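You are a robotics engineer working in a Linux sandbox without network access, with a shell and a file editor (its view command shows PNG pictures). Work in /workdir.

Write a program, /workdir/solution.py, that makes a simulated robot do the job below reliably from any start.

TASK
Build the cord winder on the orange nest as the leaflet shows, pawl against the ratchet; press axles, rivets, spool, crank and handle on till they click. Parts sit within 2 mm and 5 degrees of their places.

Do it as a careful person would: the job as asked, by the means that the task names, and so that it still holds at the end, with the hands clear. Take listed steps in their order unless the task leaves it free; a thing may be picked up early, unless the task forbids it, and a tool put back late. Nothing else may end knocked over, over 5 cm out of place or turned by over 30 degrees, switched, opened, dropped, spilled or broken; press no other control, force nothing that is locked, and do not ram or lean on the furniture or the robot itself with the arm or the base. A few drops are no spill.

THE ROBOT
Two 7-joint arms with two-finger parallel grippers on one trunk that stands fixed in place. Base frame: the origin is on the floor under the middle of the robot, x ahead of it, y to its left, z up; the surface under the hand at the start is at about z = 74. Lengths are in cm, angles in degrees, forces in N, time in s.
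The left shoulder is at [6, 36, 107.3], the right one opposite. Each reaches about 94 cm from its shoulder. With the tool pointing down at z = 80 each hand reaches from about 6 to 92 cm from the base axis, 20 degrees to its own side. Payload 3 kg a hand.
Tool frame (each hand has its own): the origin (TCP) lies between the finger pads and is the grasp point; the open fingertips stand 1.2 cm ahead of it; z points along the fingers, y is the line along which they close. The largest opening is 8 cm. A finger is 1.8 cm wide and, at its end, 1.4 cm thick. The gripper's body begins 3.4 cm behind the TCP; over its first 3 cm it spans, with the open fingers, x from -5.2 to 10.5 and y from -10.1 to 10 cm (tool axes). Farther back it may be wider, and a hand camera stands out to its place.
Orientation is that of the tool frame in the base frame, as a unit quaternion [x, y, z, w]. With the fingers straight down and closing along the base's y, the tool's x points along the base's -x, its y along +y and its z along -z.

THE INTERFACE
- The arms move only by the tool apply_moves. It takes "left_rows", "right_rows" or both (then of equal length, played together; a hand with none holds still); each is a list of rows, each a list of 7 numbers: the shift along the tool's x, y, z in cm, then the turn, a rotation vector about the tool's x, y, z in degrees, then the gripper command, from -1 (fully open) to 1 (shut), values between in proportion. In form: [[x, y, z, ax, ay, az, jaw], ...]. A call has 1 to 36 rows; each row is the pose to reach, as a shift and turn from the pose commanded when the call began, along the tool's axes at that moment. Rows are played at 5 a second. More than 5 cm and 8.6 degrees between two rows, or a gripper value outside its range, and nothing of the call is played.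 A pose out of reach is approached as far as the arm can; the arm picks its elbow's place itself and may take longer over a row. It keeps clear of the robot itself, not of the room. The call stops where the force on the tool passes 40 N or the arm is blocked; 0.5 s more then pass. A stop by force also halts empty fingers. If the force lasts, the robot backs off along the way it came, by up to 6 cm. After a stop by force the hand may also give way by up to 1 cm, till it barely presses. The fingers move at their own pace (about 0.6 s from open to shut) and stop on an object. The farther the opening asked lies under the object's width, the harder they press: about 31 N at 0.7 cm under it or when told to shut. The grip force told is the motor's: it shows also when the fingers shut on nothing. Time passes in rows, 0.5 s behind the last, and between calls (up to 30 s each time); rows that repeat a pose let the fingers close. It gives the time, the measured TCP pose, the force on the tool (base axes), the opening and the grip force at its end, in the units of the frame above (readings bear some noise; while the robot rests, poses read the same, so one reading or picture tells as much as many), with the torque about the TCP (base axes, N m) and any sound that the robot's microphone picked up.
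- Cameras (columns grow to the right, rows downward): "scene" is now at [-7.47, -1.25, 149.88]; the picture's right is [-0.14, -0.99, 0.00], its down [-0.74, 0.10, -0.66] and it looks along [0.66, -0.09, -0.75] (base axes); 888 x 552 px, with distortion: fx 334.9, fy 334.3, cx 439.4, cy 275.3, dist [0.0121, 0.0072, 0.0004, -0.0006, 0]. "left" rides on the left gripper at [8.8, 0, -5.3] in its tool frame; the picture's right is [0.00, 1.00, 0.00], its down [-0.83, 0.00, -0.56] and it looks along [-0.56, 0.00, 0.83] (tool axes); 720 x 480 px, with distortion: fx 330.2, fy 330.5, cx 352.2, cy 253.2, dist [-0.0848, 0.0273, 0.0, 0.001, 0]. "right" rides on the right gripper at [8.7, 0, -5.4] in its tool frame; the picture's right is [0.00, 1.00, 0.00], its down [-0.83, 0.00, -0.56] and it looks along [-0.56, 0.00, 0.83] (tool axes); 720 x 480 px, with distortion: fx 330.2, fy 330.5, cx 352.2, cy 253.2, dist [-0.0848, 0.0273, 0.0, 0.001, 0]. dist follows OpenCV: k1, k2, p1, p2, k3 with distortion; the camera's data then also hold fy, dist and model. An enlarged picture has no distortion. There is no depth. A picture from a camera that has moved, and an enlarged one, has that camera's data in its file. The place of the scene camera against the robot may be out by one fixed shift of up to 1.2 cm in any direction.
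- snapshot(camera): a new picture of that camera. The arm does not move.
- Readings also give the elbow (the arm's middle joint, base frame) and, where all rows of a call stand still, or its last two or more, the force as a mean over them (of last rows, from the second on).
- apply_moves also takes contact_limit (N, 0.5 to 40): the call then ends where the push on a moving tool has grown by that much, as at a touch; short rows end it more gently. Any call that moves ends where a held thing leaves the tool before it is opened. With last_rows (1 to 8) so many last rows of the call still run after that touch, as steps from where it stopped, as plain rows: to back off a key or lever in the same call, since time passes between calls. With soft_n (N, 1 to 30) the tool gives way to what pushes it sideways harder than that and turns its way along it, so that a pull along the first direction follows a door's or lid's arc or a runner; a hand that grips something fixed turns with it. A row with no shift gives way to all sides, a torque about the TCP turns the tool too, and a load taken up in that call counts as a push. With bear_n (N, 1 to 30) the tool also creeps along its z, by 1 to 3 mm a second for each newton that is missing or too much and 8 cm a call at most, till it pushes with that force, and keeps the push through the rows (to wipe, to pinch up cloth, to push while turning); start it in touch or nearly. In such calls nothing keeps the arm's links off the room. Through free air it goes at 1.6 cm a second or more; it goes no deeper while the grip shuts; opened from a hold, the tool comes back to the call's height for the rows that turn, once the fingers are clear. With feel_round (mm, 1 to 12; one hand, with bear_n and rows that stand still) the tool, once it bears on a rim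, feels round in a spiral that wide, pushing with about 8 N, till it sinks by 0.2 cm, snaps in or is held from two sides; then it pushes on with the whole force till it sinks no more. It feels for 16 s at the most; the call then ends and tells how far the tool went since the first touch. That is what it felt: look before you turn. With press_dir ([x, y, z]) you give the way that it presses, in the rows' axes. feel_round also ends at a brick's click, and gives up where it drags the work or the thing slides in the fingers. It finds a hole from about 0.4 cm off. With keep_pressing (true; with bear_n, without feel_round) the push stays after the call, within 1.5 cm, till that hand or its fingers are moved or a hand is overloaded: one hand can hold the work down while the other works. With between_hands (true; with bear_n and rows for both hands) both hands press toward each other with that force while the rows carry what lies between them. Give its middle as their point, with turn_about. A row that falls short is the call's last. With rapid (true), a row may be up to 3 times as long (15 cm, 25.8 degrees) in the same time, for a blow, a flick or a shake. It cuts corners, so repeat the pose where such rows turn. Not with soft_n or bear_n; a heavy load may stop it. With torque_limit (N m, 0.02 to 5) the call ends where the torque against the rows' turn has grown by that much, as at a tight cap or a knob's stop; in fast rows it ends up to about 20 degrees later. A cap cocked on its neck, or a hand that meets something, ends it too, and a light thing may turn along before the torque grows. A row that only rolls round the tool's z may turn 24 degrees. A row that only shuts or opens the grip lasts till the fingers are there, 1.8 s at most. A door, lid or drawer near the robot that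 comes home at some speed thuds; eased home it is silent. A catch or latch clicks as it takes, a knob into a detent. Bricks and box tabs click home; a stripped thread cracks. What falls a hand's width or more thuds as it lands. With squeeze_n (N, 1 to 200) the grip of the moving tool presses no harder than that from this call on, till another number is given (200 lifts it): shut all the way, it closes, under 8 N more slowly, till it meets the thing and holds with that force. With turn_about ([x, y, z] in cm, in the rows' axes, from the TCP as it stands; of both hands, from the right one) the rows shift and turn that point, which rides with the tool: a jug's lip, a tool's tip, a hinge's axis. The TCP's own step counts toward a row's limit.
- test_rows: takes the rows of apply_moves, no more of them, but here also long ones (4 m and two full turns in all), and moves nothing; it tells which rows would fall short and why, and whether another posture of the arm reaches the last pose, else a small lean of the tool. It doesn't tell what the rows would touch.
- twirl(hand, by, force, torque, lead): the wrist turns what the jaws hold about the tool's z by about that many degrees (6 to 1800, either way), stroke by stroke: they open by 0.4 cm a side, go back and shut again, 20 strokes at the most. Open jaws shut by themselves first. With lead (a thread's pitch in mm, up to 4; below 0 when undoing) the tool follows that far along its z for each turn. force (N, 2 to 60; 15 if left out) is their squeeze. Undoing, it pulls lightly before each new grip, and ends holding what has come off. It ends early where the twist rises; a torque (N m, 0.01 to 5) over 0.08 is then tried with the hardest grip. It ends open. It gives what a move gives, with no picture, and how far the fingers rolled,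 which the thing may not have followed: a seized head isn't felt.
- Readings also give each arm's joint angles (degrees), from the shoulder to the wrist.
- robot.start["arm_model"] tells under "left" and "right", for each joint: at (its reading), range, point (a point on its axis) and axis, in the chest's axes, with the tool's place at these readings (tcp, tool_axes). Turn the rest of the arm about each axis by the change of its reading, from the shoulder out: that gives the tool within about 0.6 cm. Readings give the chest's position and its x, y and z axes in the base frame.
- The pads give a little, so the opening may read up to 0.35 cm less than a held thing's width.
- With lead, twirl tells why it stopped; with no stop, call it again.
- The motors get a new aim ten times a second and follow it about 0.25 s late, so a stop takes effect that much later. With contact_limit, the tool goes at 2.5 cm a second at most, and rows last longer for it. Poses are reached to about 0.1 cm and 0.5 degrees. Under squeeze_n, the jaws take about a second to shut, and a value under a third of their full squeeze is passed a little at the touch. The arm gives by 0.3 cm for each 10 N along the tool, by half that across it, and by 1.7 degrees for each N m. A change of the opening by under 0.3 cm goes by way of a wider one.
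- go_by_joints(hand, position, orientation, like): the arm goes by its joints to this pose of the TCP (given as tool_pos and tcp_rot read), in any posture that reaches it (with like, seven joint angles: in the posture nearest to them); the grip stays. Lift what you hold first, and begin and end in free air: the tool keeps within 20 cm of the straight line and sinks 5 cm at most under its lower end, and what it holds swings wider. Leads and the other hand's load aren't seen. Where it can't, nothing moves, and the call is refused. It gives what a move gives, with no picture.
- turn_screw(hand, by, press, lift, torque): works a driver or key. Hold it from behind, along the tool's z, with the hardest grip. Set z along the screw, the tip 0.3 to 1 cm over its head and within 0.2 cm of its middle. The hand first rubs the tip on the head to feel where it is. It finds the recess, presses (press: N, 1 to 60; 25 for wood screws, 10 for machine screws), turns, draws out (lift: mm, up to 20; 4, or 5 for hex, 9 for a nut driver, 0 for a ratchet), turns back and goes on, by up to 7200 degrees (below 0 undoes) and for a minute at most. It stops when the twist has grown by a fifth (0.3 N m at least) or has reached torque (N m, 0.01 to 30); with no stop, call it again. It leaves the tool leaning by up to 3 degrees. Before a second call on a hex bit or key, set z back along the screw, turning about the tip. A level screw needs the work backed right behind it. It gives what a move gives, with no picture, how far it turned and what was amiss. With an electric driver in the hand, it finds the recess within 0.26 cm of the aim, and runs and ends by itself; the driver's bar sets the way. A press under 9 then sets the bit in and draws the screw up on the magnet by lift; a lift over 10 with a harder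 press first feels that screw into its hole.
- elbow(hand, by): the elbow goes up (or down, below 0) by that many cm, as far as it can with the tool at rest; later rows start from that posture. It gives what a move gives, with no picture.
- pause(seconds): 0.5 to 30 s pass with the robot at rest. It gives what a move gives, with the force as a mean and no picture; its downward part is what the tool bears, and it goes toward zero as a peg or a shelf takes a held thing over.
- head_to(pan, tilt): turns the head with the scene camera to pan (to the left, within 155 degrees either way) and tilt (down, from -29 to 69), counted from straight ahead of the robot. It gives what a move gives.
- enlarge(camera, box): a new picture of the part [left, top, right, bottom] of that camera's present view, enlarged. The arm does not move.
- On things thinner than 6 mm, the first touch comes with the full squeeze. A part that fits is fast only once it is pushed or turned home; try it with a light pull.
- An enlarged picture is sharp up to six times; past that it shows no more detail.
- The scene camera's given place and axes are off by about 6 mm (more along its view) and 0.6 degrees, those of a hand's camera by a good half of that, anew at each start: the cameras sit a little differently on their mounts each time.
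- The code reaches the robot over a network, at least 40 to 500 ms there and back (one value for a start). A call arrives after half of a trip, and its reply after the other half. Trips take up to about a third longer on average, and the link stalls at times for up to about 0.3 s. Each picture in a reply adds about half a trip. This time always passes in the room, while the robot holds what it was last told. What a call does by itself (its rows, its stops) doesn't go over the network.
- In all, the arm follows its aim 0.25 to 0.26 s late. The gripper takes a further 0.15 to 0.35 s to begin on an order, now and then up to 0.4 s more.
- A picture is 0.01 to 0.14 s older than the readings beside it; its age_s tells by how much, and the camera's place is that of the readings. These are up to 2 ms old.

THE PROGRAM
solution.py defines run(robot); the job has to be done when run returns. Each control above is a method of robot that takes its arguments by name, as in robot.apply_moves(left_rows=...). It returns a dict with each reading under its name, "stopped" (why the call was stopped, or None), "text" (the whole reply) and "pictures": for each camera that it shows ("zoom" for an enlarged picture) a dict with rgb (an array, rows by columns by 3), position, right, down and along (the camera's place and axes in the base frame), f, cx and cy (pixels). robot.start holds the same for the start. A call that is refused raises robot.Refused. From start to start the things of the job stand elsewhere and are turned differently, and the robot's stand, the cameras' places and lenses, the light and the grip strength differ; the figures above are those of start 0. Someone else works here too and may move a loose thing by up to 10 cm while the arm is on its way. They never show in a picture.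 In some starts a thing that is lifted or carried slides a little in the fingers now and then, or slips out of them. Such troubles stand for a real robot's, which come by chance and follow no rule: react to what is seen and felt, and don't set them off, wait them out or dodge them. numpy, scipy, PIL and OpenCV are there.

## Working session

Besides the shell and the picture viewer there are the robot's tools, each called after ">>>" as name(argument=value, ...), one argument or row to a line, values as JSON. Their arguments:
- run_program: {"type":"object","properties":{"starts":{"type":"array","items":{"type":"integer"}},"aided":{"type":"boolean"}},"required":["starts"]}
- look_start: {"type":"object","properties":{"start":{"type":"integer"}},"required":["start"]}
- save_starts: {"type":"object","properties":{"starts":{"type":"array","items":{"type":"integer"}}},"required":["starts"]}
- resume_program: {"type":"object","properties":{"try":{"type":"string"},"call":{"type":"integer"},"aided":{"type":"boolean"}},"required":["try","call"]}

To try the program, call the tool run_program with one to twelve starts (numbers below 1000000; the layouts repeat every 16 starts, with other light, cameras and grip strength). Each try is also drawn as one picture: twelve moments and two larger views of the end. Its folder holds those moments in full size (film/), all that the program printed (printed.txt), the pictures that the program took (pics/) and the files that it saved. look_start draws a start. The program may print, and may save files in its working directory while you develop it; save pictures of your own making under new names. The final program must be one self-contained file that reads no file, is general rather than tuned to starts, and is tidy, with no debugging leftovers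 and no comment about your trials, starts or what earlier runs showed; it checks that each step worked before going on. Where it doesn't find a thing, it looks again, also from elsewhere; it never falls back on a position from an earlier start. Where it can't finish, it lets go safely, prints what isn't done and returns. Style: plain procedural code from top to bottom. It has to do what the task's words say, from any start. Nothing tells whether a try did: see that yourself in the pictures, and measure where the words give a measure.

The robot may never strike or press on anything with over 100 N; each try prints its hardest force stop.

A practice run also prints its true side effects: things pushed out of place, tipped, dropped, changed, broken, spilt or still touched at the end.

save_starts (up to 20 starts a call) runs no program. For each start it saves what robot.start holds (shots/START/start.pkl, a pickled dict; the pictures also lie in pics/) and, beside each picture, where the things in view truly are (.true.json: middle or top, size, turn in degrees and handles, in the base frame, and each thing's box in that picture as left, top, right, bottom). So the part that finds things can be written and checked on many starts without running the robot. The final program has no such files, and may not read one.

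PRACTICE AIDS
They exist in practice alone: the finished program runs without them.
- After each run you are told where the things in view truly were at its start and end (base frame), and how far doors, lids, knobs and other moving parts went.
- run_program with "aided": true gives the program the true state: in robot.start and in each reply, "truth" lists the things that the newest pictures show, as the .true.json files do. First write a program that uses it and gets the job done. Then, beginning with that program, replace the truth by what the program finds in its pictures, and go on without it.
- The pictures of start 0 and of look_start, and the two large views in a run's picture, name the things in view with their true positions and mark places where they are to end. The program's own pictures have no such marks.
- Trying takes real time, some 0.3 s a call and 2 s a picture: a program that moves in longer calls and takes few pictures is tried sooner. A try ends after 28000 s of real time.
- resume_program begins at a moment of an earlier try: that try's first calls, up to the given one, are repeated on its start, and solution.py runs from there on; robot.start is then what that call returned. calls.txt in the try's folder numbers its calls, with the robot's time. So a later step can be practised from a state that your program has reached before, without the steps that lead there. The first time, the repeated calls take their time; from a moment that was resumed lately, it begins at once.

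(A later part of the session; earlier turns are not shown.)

```bash
cd /workdir && wc -l src/*.py && cat src/10_base.py
```

```text
  358 src/10_base.py
  135 src/15_shapes.py
  103 src/20_calib.py
  136 src/30_see.py
   84 src/33_room.py
  190 src/35_fit.py
  123 src/37_inspect.py
  104 src/40_survey.py
  269 src/50_grips.py
 1502 total
"""Builds the cord winder on the orange nest in the order of the leaflet."""
import cv2
import numpy as np
from scipy import ndimage
from scipy.optimize import least_squares, linear_sum_assignment
from scipy.spatial import ConvexHull, cKDTree
from scipy.spatial.transform import Rotation

SIDE = {"left": 1, "right": -1}
OTHER = {"left": "right", "right": "left"}
PLATE = 1.2
TIP = 1.2
SCREWS = np.array([[x, y, 0.07] for x in (-9.2, 9.2) for y in (-4.0, 4.0)])

W = {}


class Trouble(Exception):
    """A step that did not work."""


# ---------------------------------------------------------------- frames

def unit(v):
    return np.asarray(v, float) / np.linalg.norm(v)


def turn(vector):
    """The 4 x 4 frame of a rotation vector in degrees."""
    T = np.eye(4)
    T[:3, :3] = cv2.Rodrigues(np.radians(np.asarray(vector, float)))[0]
    return T


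def shift(*vector):
    T = np.eye(4)
    T[:3, 3] = np.ravel(vector)
    return T


def spin(degrees):
    return turn([0, 0, degrees])


def inverse(T):
    out = np.eye(4)
    out[:3, :3] = T[:3, :3].T
    out[:3, 3] = -T[:3, :3].T @ T[:3, 3]
    return out


def apply(T, points):
    """Points moved by a frame, or by each of a stack of frames."""
    return np.asarray(points, float) @ T[..., :3, :3].swapaxes(-1, -2) + (T[:, None, :3, 3] if T.ndim > 2 else T[:3, 3])


def rotation_of(T):
    return Rotation.from_matrix(T[:3, :3]).as_rotvec(degrees=True)


def angle_between(a, b):
    return np.degrees(np.arccos(np.clip(unit(a) @ unit(b), -1, 1)))


def swing(a, b):
    """The shortest turn that takes direction a to direction b."""
    axis = np.cross(a, b)
    if np.linalg.norm(axis) < 1e-9:
        axis = np.cross(a, [0.6, 0.8, 0.01])
    return turn(unit(axis) * angle_between(a, b))


def heading(T):
    return np.degrees(np.arctan2(T[1, 0], T[0, 0]))


def wrap(angle, period=360.0):
    return (angle + period / 2) % period - period / 2


def blend(A, B, share):
    """The frame that lies that share of the way from A to B."""
    T = A @ turn(rotation_of(inverse(A) @ B) * share)
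    T[:3, 3] = A[:3, 3] + (B[:3, 3] - A[:3, 3]) * share
    return T


UP = np.array([0.0, 0.0, 1.0])
DOWN = turn([0, 180, 0])
LENS = shift(8.67, 0, -5.3) @ turn([0, -34.2, 0]) @ spin(90)


# ---------------------------------------------------------------- moving

def tool_frame(position, yaw=0.0, pitch=0.0):
    """The tool pointing down, pitched away from its camera's side and then turned."""
    return shift(position) @ spin(yaw) @ turn([0, -pitch, 0]) @ DOWN


def tool(hand):
    """The measured pose of a tool."""
    T = shift(W["reply"][hand + "_tool_pos"])
    T[:3, :3] = Rotation.from_quat(W["reply"][hand + "_tcp_rot"]).as_matrix()
    return T


def arm_frames(hand, joints):
    """The tool's pose at some joint angles, and how each joint moves it."""
    model = W["arm"][hand]
    T, lines = shift(W["chest"]), []
    for angle, at, point, axis in zip(joints, model["at"], model["point"], model["axis"]):
        lines.append((apply(T, point), T[:3, :3] @ axis))
        step = turn(unit(axis) * (angle - at))
        step[:3, 3] = point - step[:3, :3] @ point
        T = T @ step
    end = shift(model["tcp"])
    end[:3, :3] = np.transpose(model["tool_axes"])
    T = T @ end
    points, axes = np.array(lines).transpose(1, 0, 2)
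    return T, np.c_[np.radians(np.cross(axes, T[:3, 3] - points)), axes * 0.3].T


def bearings(hand, T):
    """The direction of the wrist from the shoulder and about the wrist's roll, for tool poses."""
    away, R = T[..., :3, 3] - 20.7 * T[..., :3, 2] - W["shoulder"][hand], T @ DOWN
    azimuth = np.degrees(np.arctan2(away[..., 1], away[..., 0]))
    twist = np.degrees(np.arctan2(R[..., 1, 0] - R[..., 0, 1], R[..., 0, 0] + R[..., 1, 1]))
    return azimuth, -45 + wrap(SIDE[hand] * (twist - azimuth) + 45)


def posture(hand, T, margin=8.0):
    """Joint angles with the elbow up that reach a tool pose, or None."""
    azimuth, roll = bearings(hand, T)
    liked = np.array([-SIDE[hand] * azimuth, 20, 0, 105, 0, 55, roll])
    weights = 1 / np.array([1, 0.1, 2, 0.1, 0.6, 0.1, 0.1])
    joints = liked.copy()
    for count in range(40):
        here, slopes = arm_frames(hand, joints)
        miss = np.r_[T[:3, 3] - here[:3, 3], rotation_of(T @ inverse(here)) * 0.3]
        if count > 5 and np.linalg.norm(miss) < 0.02:
            low, high = np.transpose(W["arm"][hand]["range"])
            joints[6] = -45 + wrap(joints[6] + 45)
            return joints if (joints > low + margin).all() and (joints < high - margin).all() else None
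        pull = (liked - joints) * 0.5 * (count < 8)
        solve = (slopes * weights).T @ np.linalg.inv((slopes * weights) @ slopes.T + 1e-4 * np.eye(6))
        step = pull + solve @ (miss - slopes @ pull)
        joints += step * min(1, 25 / np.abs(step).max())
    return None


def reach_left(hand, T):
    """How much reach an arm has left at tool poses, in cm."""
    flange = T[..., :3, 3] - 20.7 * T[..., :3, 2] - W["shoulder"][hand]
    along = (flange * T[..., :3, 2]).sum(-1)
    return 71.9 - np.hypot(along, np.sqrt((flange ** 2).sum(-1) - along ** 2) - 8.8)


def reachable(hand, T, spare=0.6):
    return reach_left(hand, T) > spare and posture(hand, T) is not None


def play(hand, poses, jaws=None, **options):
    """Plays tool poses as rows and keeps track of the commanded pose."""
    if jaws is None:
        jaws = [W["opening"][hand]] * len(poses)
    for first in range(0, len(poses), 36):
        rows = []
        for T, opening in zip(poses[first:first + 36], jaws[first:first + 36]):
            step = inverse(W["aim"][hand]) @ T
            rows.append([float(v) for v in (*step[:3, 3], *rotation_of(step), np.clip(1 - opening / 4, -1, 1))])
        reply = W["reply"] = W["robot"].apply_moves(**{hand + "_rows": rows}, **options)
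        W["aim"][hand], W["opening"][hand] = T, opening
        miss = inverse(T) @ tool(hand)
        log("play", hand, len(rows), options, np.round(tool(hand)[:3, 3], 2), "miss", np.round(tool(hand)[:3, 3] - T[:3, 3], 2), "F", reply[hand + "_force"], "w", reply[hand + "_grip_width"], reply["stopped"] or "", extra(reply))  #DBG
        astray = np.linalg.norm(miss[:3, 3]) > 0.9 or np.linalg.norm(rotation_of(miss)) > 1.2
        if reply["stopped"] or astray or "bear_n" in options or "soft_n" in options:
            W["aim"][hand] = tool(hand)
        if reply["stopped"]:
            break
    return reply


def line(A, B, step):
    """Poses from A to B in a straight line."""
    count = np.ceil(max(np.linalg.norm(B[:3, 3] - A[:3, 3]) / step, np.linalg.norm(rotation_of(inverse(A) @ B)) / 8, 1))
    return [blend(A, B, share) for share in np.arange(1, count + 1) / count]


def move(hand, *stations, step=4.5, rest=0, **options):
    """Moves a tool through the given poses in straight lines."""
    poses = [W["aim"][hand]]
    for T in stations:
        poses += line(poses[-1], T, step)
    return play(hand, poses[1:] + [poses[-1]] * rest, **options)


def halfway(hand, start, end):
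    """The posture halfway along the straight line between two, and whether the way by the joints strays from it."""
    A, B, middle = (arm_frames(hand, joints)[0] for joints in (start, end, (start + end) / 2))
    between = (A[:3, 3] + B[:3, 3]) / 2
    strays = middle[2, 3] < min(A[2, 3], B[2, 3]) - 1 or np.linalg.norm(middle[:3, 3] - between) > 6
    middle[:3, 3] = between
    return posture(hand, middle, 3), strays


def route(hand, start, end, depth=2):
    """The postures by way of which the tool keeps near the straight line."""
    middle, strays = halfway(hand, start, end)
    if middle is None or not strays or depth == 0:
        return [end]
    return route(hand, start, middle, depth - 1) + route(hand, middle, end, depth - 1)


def joints_of(hand):
    return np.array(W["reply"][hand + "_joint angles"])


def take_posture(hand, joints, T, depth=3):
    """Takes a tool to a pose by the joints, in halves where the robot refuses the whole way."""
    try:
        W["reply"] = W["robot"].go_by_joints(hand=hand, position=T[:3, 3].tolist(), like=joints.tolist(),
                                             orientation=Rotation.from_matrix(T[:3, :3]).as_quat().tolist())
    except W["robot"].Refused as refusal:
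        log("REFUSED", hand, np.round(joints_of(hand)), np.round(joints), np.round(T[:3, 3], 1), depth, refusal)  #DBG
        middle = halfway(hand, joints_of(hand), joints)[0]
        if middle is None or depth == 0:
            raise Trouble("the arm finds no way to a pose") from refusal
        take_posture(hand, middle, arm_frames(hand, middle)[0], depth - 1)
        return take_posture(hand, joints, T, depth - 1)
    log("travel", hand, np.round(tool(hand)[:3, 3], 2), "miss", np.round(tool(hand)[:3, 3] - T[:3, 3], 2), np.int32(joints_of(hand)), "w", W["reply"][hand + "_grip_width"], W["reply"]["stopped"] or "", extra(W["reply"]))  #DBG
    W["aim"][hand] = tool(hand) if W["reply"]["stopped"] else T
    if W["reply"]["stopped"]:
        raise Trouble("the arm was stopped on its way")


def travel(hand, T):
    """Takes a tool through free air by the joints, which also puts the elbow back on top."""
    end = posture(hand, T, 3)
    if end is None:
        raise Trouble("a pose is out of reach")
    for joints in route(hand, joints_of(hand), end)[:-1]:
        take_posture(hand, joints, arm_frames(hand, joints)[0])
    take_posture(hand, end, T)


def wait(seconds=0.5):
    W["reply"] = W["robot"].pause(seconds=seconds)


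def park(hand, by=travel):
    """Takes a hand out of the way, to its own side."""
    home = tool_frame([44, 38 * SIDE[hand], W["table"] + 30])
    if np.linalg.norm(W["aim"][hand][:3, 3] - home[:3, 3]) > 2:
        by(hand, home)


# ---------------------------------------------------------------- cameras

def project(view, points):
    local = apply(inverse(view["T"]), points)
    return local[..., :2] / np.maximum(local[..., 2:], 0.1) * view["f"] + view["centre"]


def rays(view, pixels):
    flat = (np.asarray(pixels, float) - view["centre"]) / view["f"]
    return np.concatenate([flat, np.ones_like(flat[..., :1])], -1) @ view["T"][:3, :3].T


def on_plane(view, pixels, z):
    ray = rays(view, pixels)
    return view["T"][:3, 3] + ray * (z - view["T"][2, 3]) / ray[..., 2:]


def sample(image, pixels, border=cv2.BORDER_REPLICATE):
    """The image at the given pixels, for an array of pixels of any shape."""
    pixels = np.asarray(pixels, np.float32)
    flat = pixels.reshape(-1, 2)
    padded = np.zeros((len(flat) // 1024 + 1) * 1024 * 2, np.float32)
    padded[:flat.size] = flat.ravel()
    out = cv2.remap(image, padded.reshape(-1, 1024, 2), None, cv2.INTER_LINEAR, borderMode=border)
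    return out.reshape(-1, *image.shape[2:])[:len(flat)].reshape(*pixels.shape[:-1], *image.shape[2:])


def in_picture(view, pixels, margin=0):
    height, width = view["rgb"].shape[:2]
    return ((pixels >= margin) & (pixels <= np.array([width - 1, height - 1]) - margin)).all(-1)


def correct(view):
    """Puts the calibration of its camera into a picture's pose."""
    camera = W["camera"][view["camera"]]
    given = shift(camera["shift"]) @ view["given"]
    view["tool"] = given @ inverse(camera["lens"])
    view["T"] = given @ camera["error"]
    return view


def shoot(camera, point=None, radius=None):
    """An undistorted picture of the whole view, or of the surroundings of a point."""
    picture = W["camera"][camera]
    height, width = picture["size"]
    box = [0, 0, width, height]
    if point is not None:
        lens = tool(camera) @ W["camera"][camera]["lens"] @ W["camera"][camera]["error"]
        local = apply(inverse(lens), point)
        flat = local[:2] / local[2]
        middle = flat * (1 + picture["bend"] * (flat @ flat)) * picture["f"] + picture["centre"]
        half = np.clip(radius * picture["f"] * np.linalg.norm(local) / local[2] ** 2, height / 12, height / 2)
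        half = half * np.array([width / height, 1])
        middle = np.clip(middle, half, [width, height] - half)
        box = [int(round(v)) for v in (*(middle - half), *(middle + half))]
    zoom = W["robot"].enlarge(camera=camera, box=box)["pictures"]["zoom"]
    given = shift(zoom["position"])
    given[:3, :3] = Rotation.from_matrix(np.c_[zoom["right"], zoom["down"], zoom["along"]]).as_matrix()
    view = {"camera": camera, "given": given, "rgb": zoom["rgb"], "f": zoom["f"],
            "centre": np.array([zoom["cx"], zoom["cy"]])}
    if camera in SIDE:
        view["tcp"] = tool(camera)[:3, 3]
        view["hands"] = [(tool(hand), W["reply"][hand + "_grip_width"]) for hand in (camera, OTHER[camera])]
    keep(view)  #DBG
    return correct(view)


def viewpoint(point, distance, yaw, pitch=0.0, off_axis=0.0):
    """The tool pose whose camera sees a point from that distance, so many degrees over the picture's middle."""
    T = tool_frame([0, 0, 0], yaw, pitch)
    seen = distance * np.array([0, -np.sin(np.radians(off_axis)), np.cos(np.radians(off_axis))])
    return shift(point - apply(T @ LENS, seen)) @ T


def look(hand, T, point=None, radius=None):
    """Takes a picture from a tool pose."""
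    travel(hand, T)
    wait()
    return shoot(hand, point, radius)


def top_view(view, frame, half, cell):
    """The picture as it falls on the x-y plane of a frame, rows along y and columns along x."""
    xs, ys = (np.arange(-h, h + cell / 2, cell) for h in half)
    points = np.stack([*np.meshgrid(xs, ys), np.zeros((len(ys), len(xs)))], -1)
    pixels = project(view, apply(frame, points))
    return sample(view["rgb"], pixels), in_picture(view, pixels), points


def begin(robot):
    cv2.setNumThreads(1)
    W.clear()
    W.update(robot=robot, reply=robot.start, table=74.0, parts=[])
    W.update(chest=np.array(robot.start["chest position"]), arm=robot.start["arm_model"])
    W["shoulder"] = {hand: W["chest"] + W["arm"][hand]["point"][0] for hand in SIDE}
    W["aim"] = {hand: tool(hand) for hand in SIDE}
    W["opening"] = {hand: 8.0 for hand in SIDE}
    W["camera"] = {name: {"shift": np.zeros(3), "lens": LENS, "error": np.eye(4), "size": picture["rgb"].shape[:2],
                          "f": picture["f"], "centre": [picture["cx"], picture["cy"]], "bend": picture["dist"][0],
                          "white": np.ones(3)}
                   for name, picture in robot.start["pictures"].items()}
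    W["robot"] = Counted(robot)  #DBG
```

```bash
cd /workdir && cat src/15_shapes.py src/33_room.py
```

```text
# ---------------------------------------------------------------- shapes, as lists of convex pieces

def lathe(*profile, at=(0, 0), sides=32):
    """A convex round piece from (radius, height) pairs."""
    angles = np.arange(sides) * 2 * np.pi / sides
    return np.vstack([np.c_[at[0] + r * np.cos(angles), at[1] + r * np.sin(angles), np.full(sides, z)]
                      for r, z in profile])


def rod(radius, low, high, at=(0, 0), sides=32):
    return lathe((radius, low), (radius, high), at=at, sides=sides)


def prism(corners, low, high):
    return np.array([[x, y, z] for z in (low, high) for x, y in corners], float)


def block(xs, ys, zs):
    return np.array([[x, y, z] for x in xs for y in ys for z in zs], float)


def teeth(count, phase, tooth):
    return [apply(spin(phase + 360 * k / count), tooth) for k in range(count)]


def cog(pitch_radius, low, high):
    flank = [(-0.2, 0.11), (0, 0.1), (0.13, 0.04)]
    return np.vstack([prism([(pitch_radius + r, side * w) for r, w in flank for side in (-1, 1)], low + 0.1, high - 0.1),
                      prism([(pitch_radius - 0.2, 0), (pitch_radius + 0.11, 0)], low, high)])


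def shell(high):
    """The outline of the case and of its cover."""
    return np.vstack([rod(r, 0, high, (side * (8 - r), end * (2.9 - r)), 16)
                      for side, r in ((-1, 1.1), (1, 0.3)) for end in (-1, 1)])


def skin(pieces, spacing):
    """Points spread over the faces of convex pieces."""
    points = []
    for piece in pieces:
        for a, b, c in piece[ConvexHull(piece).simplices]:
            count = int(np.ceil(max(map(np.linalg.norm, (b - a, c - a, c - b))) / spacing * 1.3))
            i, j = np.tril_indices(count + 1)
            points.append(a + np.outer(i - j, b - a) / count + np.outer(j, c - a) / count)
    points = np.vstack(points)
    return points[np.unique(np.floor(points / spacing * 1.5), axis=0, return_index=True)[1]]


BOSSES = [(-4.4, 0), (-1.23, 0), (1.78, 0), (4.55, -0.85)]
POSTS = [(-6.95, 1.9), (6.95, 1.9), (-6.95, -1.9), (6.95, -1.9)]
HOLES = [(at, 0.75 - 0.4 * (k % 2)) for k, at in enumerate(BOSSES)] + [(at, 0.27) for at in POSTS]
CRANK_PIN = (0, -2.9)
SHAFT = lathe((0.7, 0.6), (0.7, 3.6), (0.62, 3.7))
SHAPE = {
    "case": [shell(0.95), rod(0.17, 0.2, 1.75, (4.65, 1.15), 8)] + [rod(0.5, 0.2, 3.4, at) for at in POSTS],
    "cover": [shell(2.7)],
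    "axle": [lathe((0.21, 0), (0.3, 0.12), (0.3, 3.22), (0.18, 3.4), sides=16), rod(0.55, 0.7, 0.85)],
    "rivet": [lathe((0.14, 0), (0.22, 0.1), (0.22, 1.0), sides=16), lathe((0.64, 1.0), (0.64, 1.75), (0.48, 1.9))],
    "blue": [lathe((2.2, 0), (2.3, 0.1), (2.3, 0.5), (2.2, 0.6)), SHAFT],
    "yellow": [rod(1.7, 0, 0.6), rod(1.13, 0.6, 1.28), SHAFT],
    "green": [rod(0.98, 0.03, 0.7), lathe((1.9, 0.7), (2.0, 0.8), (2.0, 1.2), (1.9, 1.3))],
    "pawl": [rod(0.65, 0, 1.3), np.vstack([rod(0.46, 0.03, 0.56), rod(0.22, 0.03, 0.56, (-0.93, 2.07), 12)]),
             prism([(-1.43, 1.68), (-1.43, 1.73), (-1.1, 2.0), (-1.0, 1.7)], 0.03, 0.56)],
    "spacer": [rod(0.6, 0, 0.8)],
    "crank": [rod(1.08, 0, 1.6), np.vstack([rod(1.08, 1.1, 1.6), rod(0.68, 1.1, 1.6, CRANK_PIN)]),
              lathe((0.28, 1.6), (0.28, 2.62), (0.18, 2.75), at=CRANK_PIN, sides=16)],
    "spool": [rod(2.2, 0, 0.25), rod(2.07, 0.25, 2.25), rod(2.2, 2.25, 2.5)],
    "handle": [lathe((0.9, 0), (0.9, 2.2), (0.68, 2.5))],
}
TOOTHED = {
    "blue": [rod(2.06, 0, 0.6), SHAFT] + teeth(30, 0, cog(2.25, 0, 0.6)),
    "green": [rod(1.76, 0.7, 1.3), SHAPE["green"][0]] + teeth(26, 0, cog(1.95, 0.7, 1.3)),
    "yellow": [rod(1.45, 0, 0.6), *SHAPE["yellow"][1:]]
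    + teeth(16, -2, prism([(1.8, -0.06), (1.79, 0.0), (1.34, 0.55), (1.4, -0.05)], 0, 0.6)),
}
PITCH = {"blue": 360 / 30, "green": 360 / 26, "yellow": 360 / 16}
COUNT = {"case": 1, "spool": 1, "blue": 1, "green": 1, "yellow": 1, "handle": 1, "spacer": 2, "cover": 1,
         "crank": 1, "pawl": 1, "rivet": 4, "axle": 4}
COLOUR = {"blue": "blue", "green": "green", "yellow": "yellow", "spacer": "yellow", "handle": "red", "spool": "spool",
          "case": "plain", "axle": "plain", "rivet": "plain", "pawl": "plain", "crank": "plain", "cover": "clear"}
MIDDLE = {kind: np.array(point, float) for kind, point in {
    "case": (0, 0, 0.7), "cover": (0, 0, 1.35), "axle": (0, 0, 1.55), "rivet": (0, 0, 1.3), "blue": (0, 0, 0.9),
    "yellow": (0, 0, 1.15), "green": (0, 0, 0.85), "pawl": (-0.22, 0.45, 0.5), "spacer": (0, 0, 0.4),
    "crank": (0, -0.7, 1.05), "spool": (0, 0, 1.25), "handle": (0, 0, 1.2)}.items()}
SIZE = {kind: np.linalg.norm(np.vstack(SHAPE[kind]) - MIDDLE[kind], axis=1).max() for kind in SHAPE}
SKIN = {kind: skin(SHAPE[kind], 0.15 + 0.012 * SIZE[kind]) for kind in SHAPE}
HEIGHT = {kind: np.vstack(SHAPE[kind])[:, 2].max() for kind in SHAPE}
BORE = {"spool": 0.7, "handle": 0.3}
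ROUND = set(SHAPE) - {"case", "cover", "pawl", "crank"}

# The bench's fixture, in the frame of the nest.
NEST = block((-10, 10), (-4.8, 4.8), (-PLATE, 0))
TRAYS = [block(xs, (-6, 11), (-PLATE, 0)) for xs in ((-31.5, -13.5), (13.5, 31.5))]
OTHER_KIT = [block((-70, -36), (-7, 13), (-PLATE, 0)), block((-70, -37.6), (-5, 12), (0, 2.6))]
PINS = [lathe((0.4, 0), (0.4, 0.35), (0.1, 0.85), at=at, sides=12)
        for at in ((-8, 3), (-8, -3), (6, 3.35), (6, -3.35), (8.45, 0))] \
    + [rod(0.26, 0, 0.42, (-28.8 + 4.2 * k, 2.5), 12) for k in range(4)] \
    + [rod(0.26, 0, 0.8, at, 12) for at in ((16.8, 6.6), (18.1, -2), (26.6, -2))] \
    + [rod(0.62, 0, 0.7, at, 12) for at in ((22.5, 7.05), (28.2, 7.8))]
MARKS = [rod(0.33, 0, 0.08, at[:2], 12) for at in SCREWS] \
    + [rod(0.33, 0, 0.08, (side * x, y), 12) for side in (-1, 1) for x in (14.3, 30.7) for y in (-5.2, 10.2)] \
    + [rod(0.36, 0, 0, (-28.8 + 4.2 * k, y), 12) for k in range(4) for y in (-3, 8)]
LEAFLET_LEAN = 27

# The gripper, in the frame of the tool: one finger with its pad at y = 0, and the body.
PAD = np.array([(side * (0.45 + 0.45 * np.cos(a)), TIP - 0.45 + 0.45 * np.sin(a))
                for side in (-1, 1) for a in np.radians([0, 22, 45, 68, 90])] + [(-0.9, -0.9), (0.9, -0.9)])
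FINGER = [np.array([(x, y, z) for x, z in PAD for y in (0, 1.42)]), block((-1.05, 1.05), (0.3, 2.1), (-1.7, -0.9)),
          block((-1.05, 1.05), (0.6, 2.7), (-3.4, -1.7))]
BODY = [block((-2.2, 2.2), (-10.1, 10.1), (-6.4, -3.4)), block((-3.3, 3.3), (-10.4, 10.4), (-13, -6.4)),
        block((-5.2, 0), (-1.7, 1.7), (-8, -3.4)), block((5.5, 10.5), (-2.2, 2.2), (-9, -3.4)),
        block((0, 7), (-1.2, 1.2), (-11, -6)), block((-5.5, 5.5), (-8, 8), (-26, -13))]
FINGER_SKIN = np.vstack([[(x, y, z) for x, z in np.vstack([PAD, [(x, z) for x in (-0.9, 0.9) for z in (-0.35, 0.2)],
                                                           [(-0.15, TIP), (0.15, TIP)]]) for y in np.linspace(0, 1.42, 6)],
                         skin(FINGER[1:], 1.1)])
BODY_SKIN = np.vstack(BODY + [skin(BODY[:-1], 2.2), skin(BODY[-1:], 5)])


def fingers(points, opening):
    return [(points + [0, opening / 2, 0]) * [1, side, 1] for side in (-1, 1)]


def gripper_skin(opening):
    return np.vstack(fingers(FINGER_SKIN, opening) + [BODY_SKIN])


def middle_of(part):
    return apply(part["pose"], MIDDLE[part["kind"]])


def tilt_of(pose):
    return angle_between(pose[:3, 2], UP)


# ---------------------------------------------------------------- room to move in

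def cells(points):
    """Where points lie in the maps of the bench, which have cells of 1 mm."""
    index = np.clip(((points[..., :2] - [19.95, -75.05]) * 10).astype(np.int32), 0, [999, 1499])
    return index[..., 0], index[..., 1]


def map_ground():
    """The heights of the table and of all that is fixed; the bench ends on the right."""
    nest, ground = W["nest"], np.full((1000, 1500), W["table"], np.float32)
    for piece in [NEST, *TRAYS, *OTHER_KIT, *PINS]:
        corners = apply(nest, piece)
        cv2.fillConvexPoly(ground, cv2.convexHull(np.stack(cells(corners)[::-1], -1)), corners[:, 2].max())
    x, y = 20 + np.arange(1000)[:, None] / 10, np.arange(1500) / 10 - 75
    normal, foot = W["board"][:3, 1], W["board"][:3, 3]
    slope = foot[2] - ((x - foot[0] + 0.5) * normal[0] + (y - foot[1]) * normal[1]) / normal[2]
    W["ground"] = np.float32(np.where(y < nest[1, 3] - 57, 200, np.maximum(ground, np.minimum(slope, W["table"] + 32))))


def relief(but=None):
    """The heights of everything on the bench, widened by each of the margins."""
    heights = W["ground"].copy()
    for part in W["parts"]:
        if part is not but and part["pose"] is not None and "hand" not in part:
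            points = apply(part["pose"], SKIN[part["kind"]])
            np.maximum.at(heights, cells(points), points[:, 2])
    return {margin: cv2.dilate(heights, cv2.getStructuringElement(cv2.MORPH_ELLIPSE, (int(20 * margin) + 1,) * 2))
            for margin in (0.1, 0.2, 0.4, 0.8, 1.5)}


def headroom(points, heights):
    return (points[..., 2] - heights[cells(points)]).min(-1)


def held(hand):
    return next((part for part in W["parts"] if part.get("hand") == hand), None)


def bulk(hand):
    """Points on a gripper and on what it holds, in the frame of the tool."""
    part = held(hand)
    load = [apply(inverse(part["grip"]), SKIN[part["kind"]][::7])] if part else []
    return np.vstack([gripper_skin(W["reply"][hand + "_grip_width"])] + load)


def gap_between(points, others):
    return min(cKDTree(others).query(points, distance_upper_bound=6)[0].min(), 6)


def way_is_free(hand, A, B, room):
    """Whether the way by the joints from A to B passes over everything and clear of the other hand."""
    start, end = posture(hand, A, 3), posture(hand, B, 3)
    if start is None or end is None:
        return False
    stations = [start] + route(hand, start, end)
    way = np.vstack([np.linspace(a, b, 3 + int(np.abs(b - a).max() / 6)) for a, b in zip(stations, stations[1:])])
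    own, other = bulk(hand)[::2], apply(tool(OTHER[hand]), bulk(OTHER[hand])[::2])
    points = np.vstack([apply(arm_frames(hand, joints)[0], own) for joints in way])
    return headroom(points, room[1.5]) > 1.2 and gap_between(points, other) > 1.5


def go(hand, T, room=None):
    """Takes a tool to a pose in free air, over whatever is in the way."""
    room, here = room or relief(), W["aim"][hand]
    for rise in (0, 2, 4, 6, 9, 12, 16, 22, 30):
        height = min(here[2, 3], T[2, 3]) + rise
        A, B = (shift(0, 0, max(height - end[2, 3], 0)) @ end for end in (here, T))
        if way_is_free(hand, A, B, room):
            if A[2, 3] > here[2, 3] + 0.05:
                move(hand, A)
            travel(hand, B)
            if B[2, 3] > T[2, 3] + 0.05:
                travel(hand, T)
            return
    raise Trouble("the hand finds no free way")


def set_jaws(hand, opening, **options):
    """Opens or shuts a gripper where it is."""
    if opening != W["opening"][hand]:
        play(hand, [W["aim"][hand]] * 2, [opening] * 2, **options)
```

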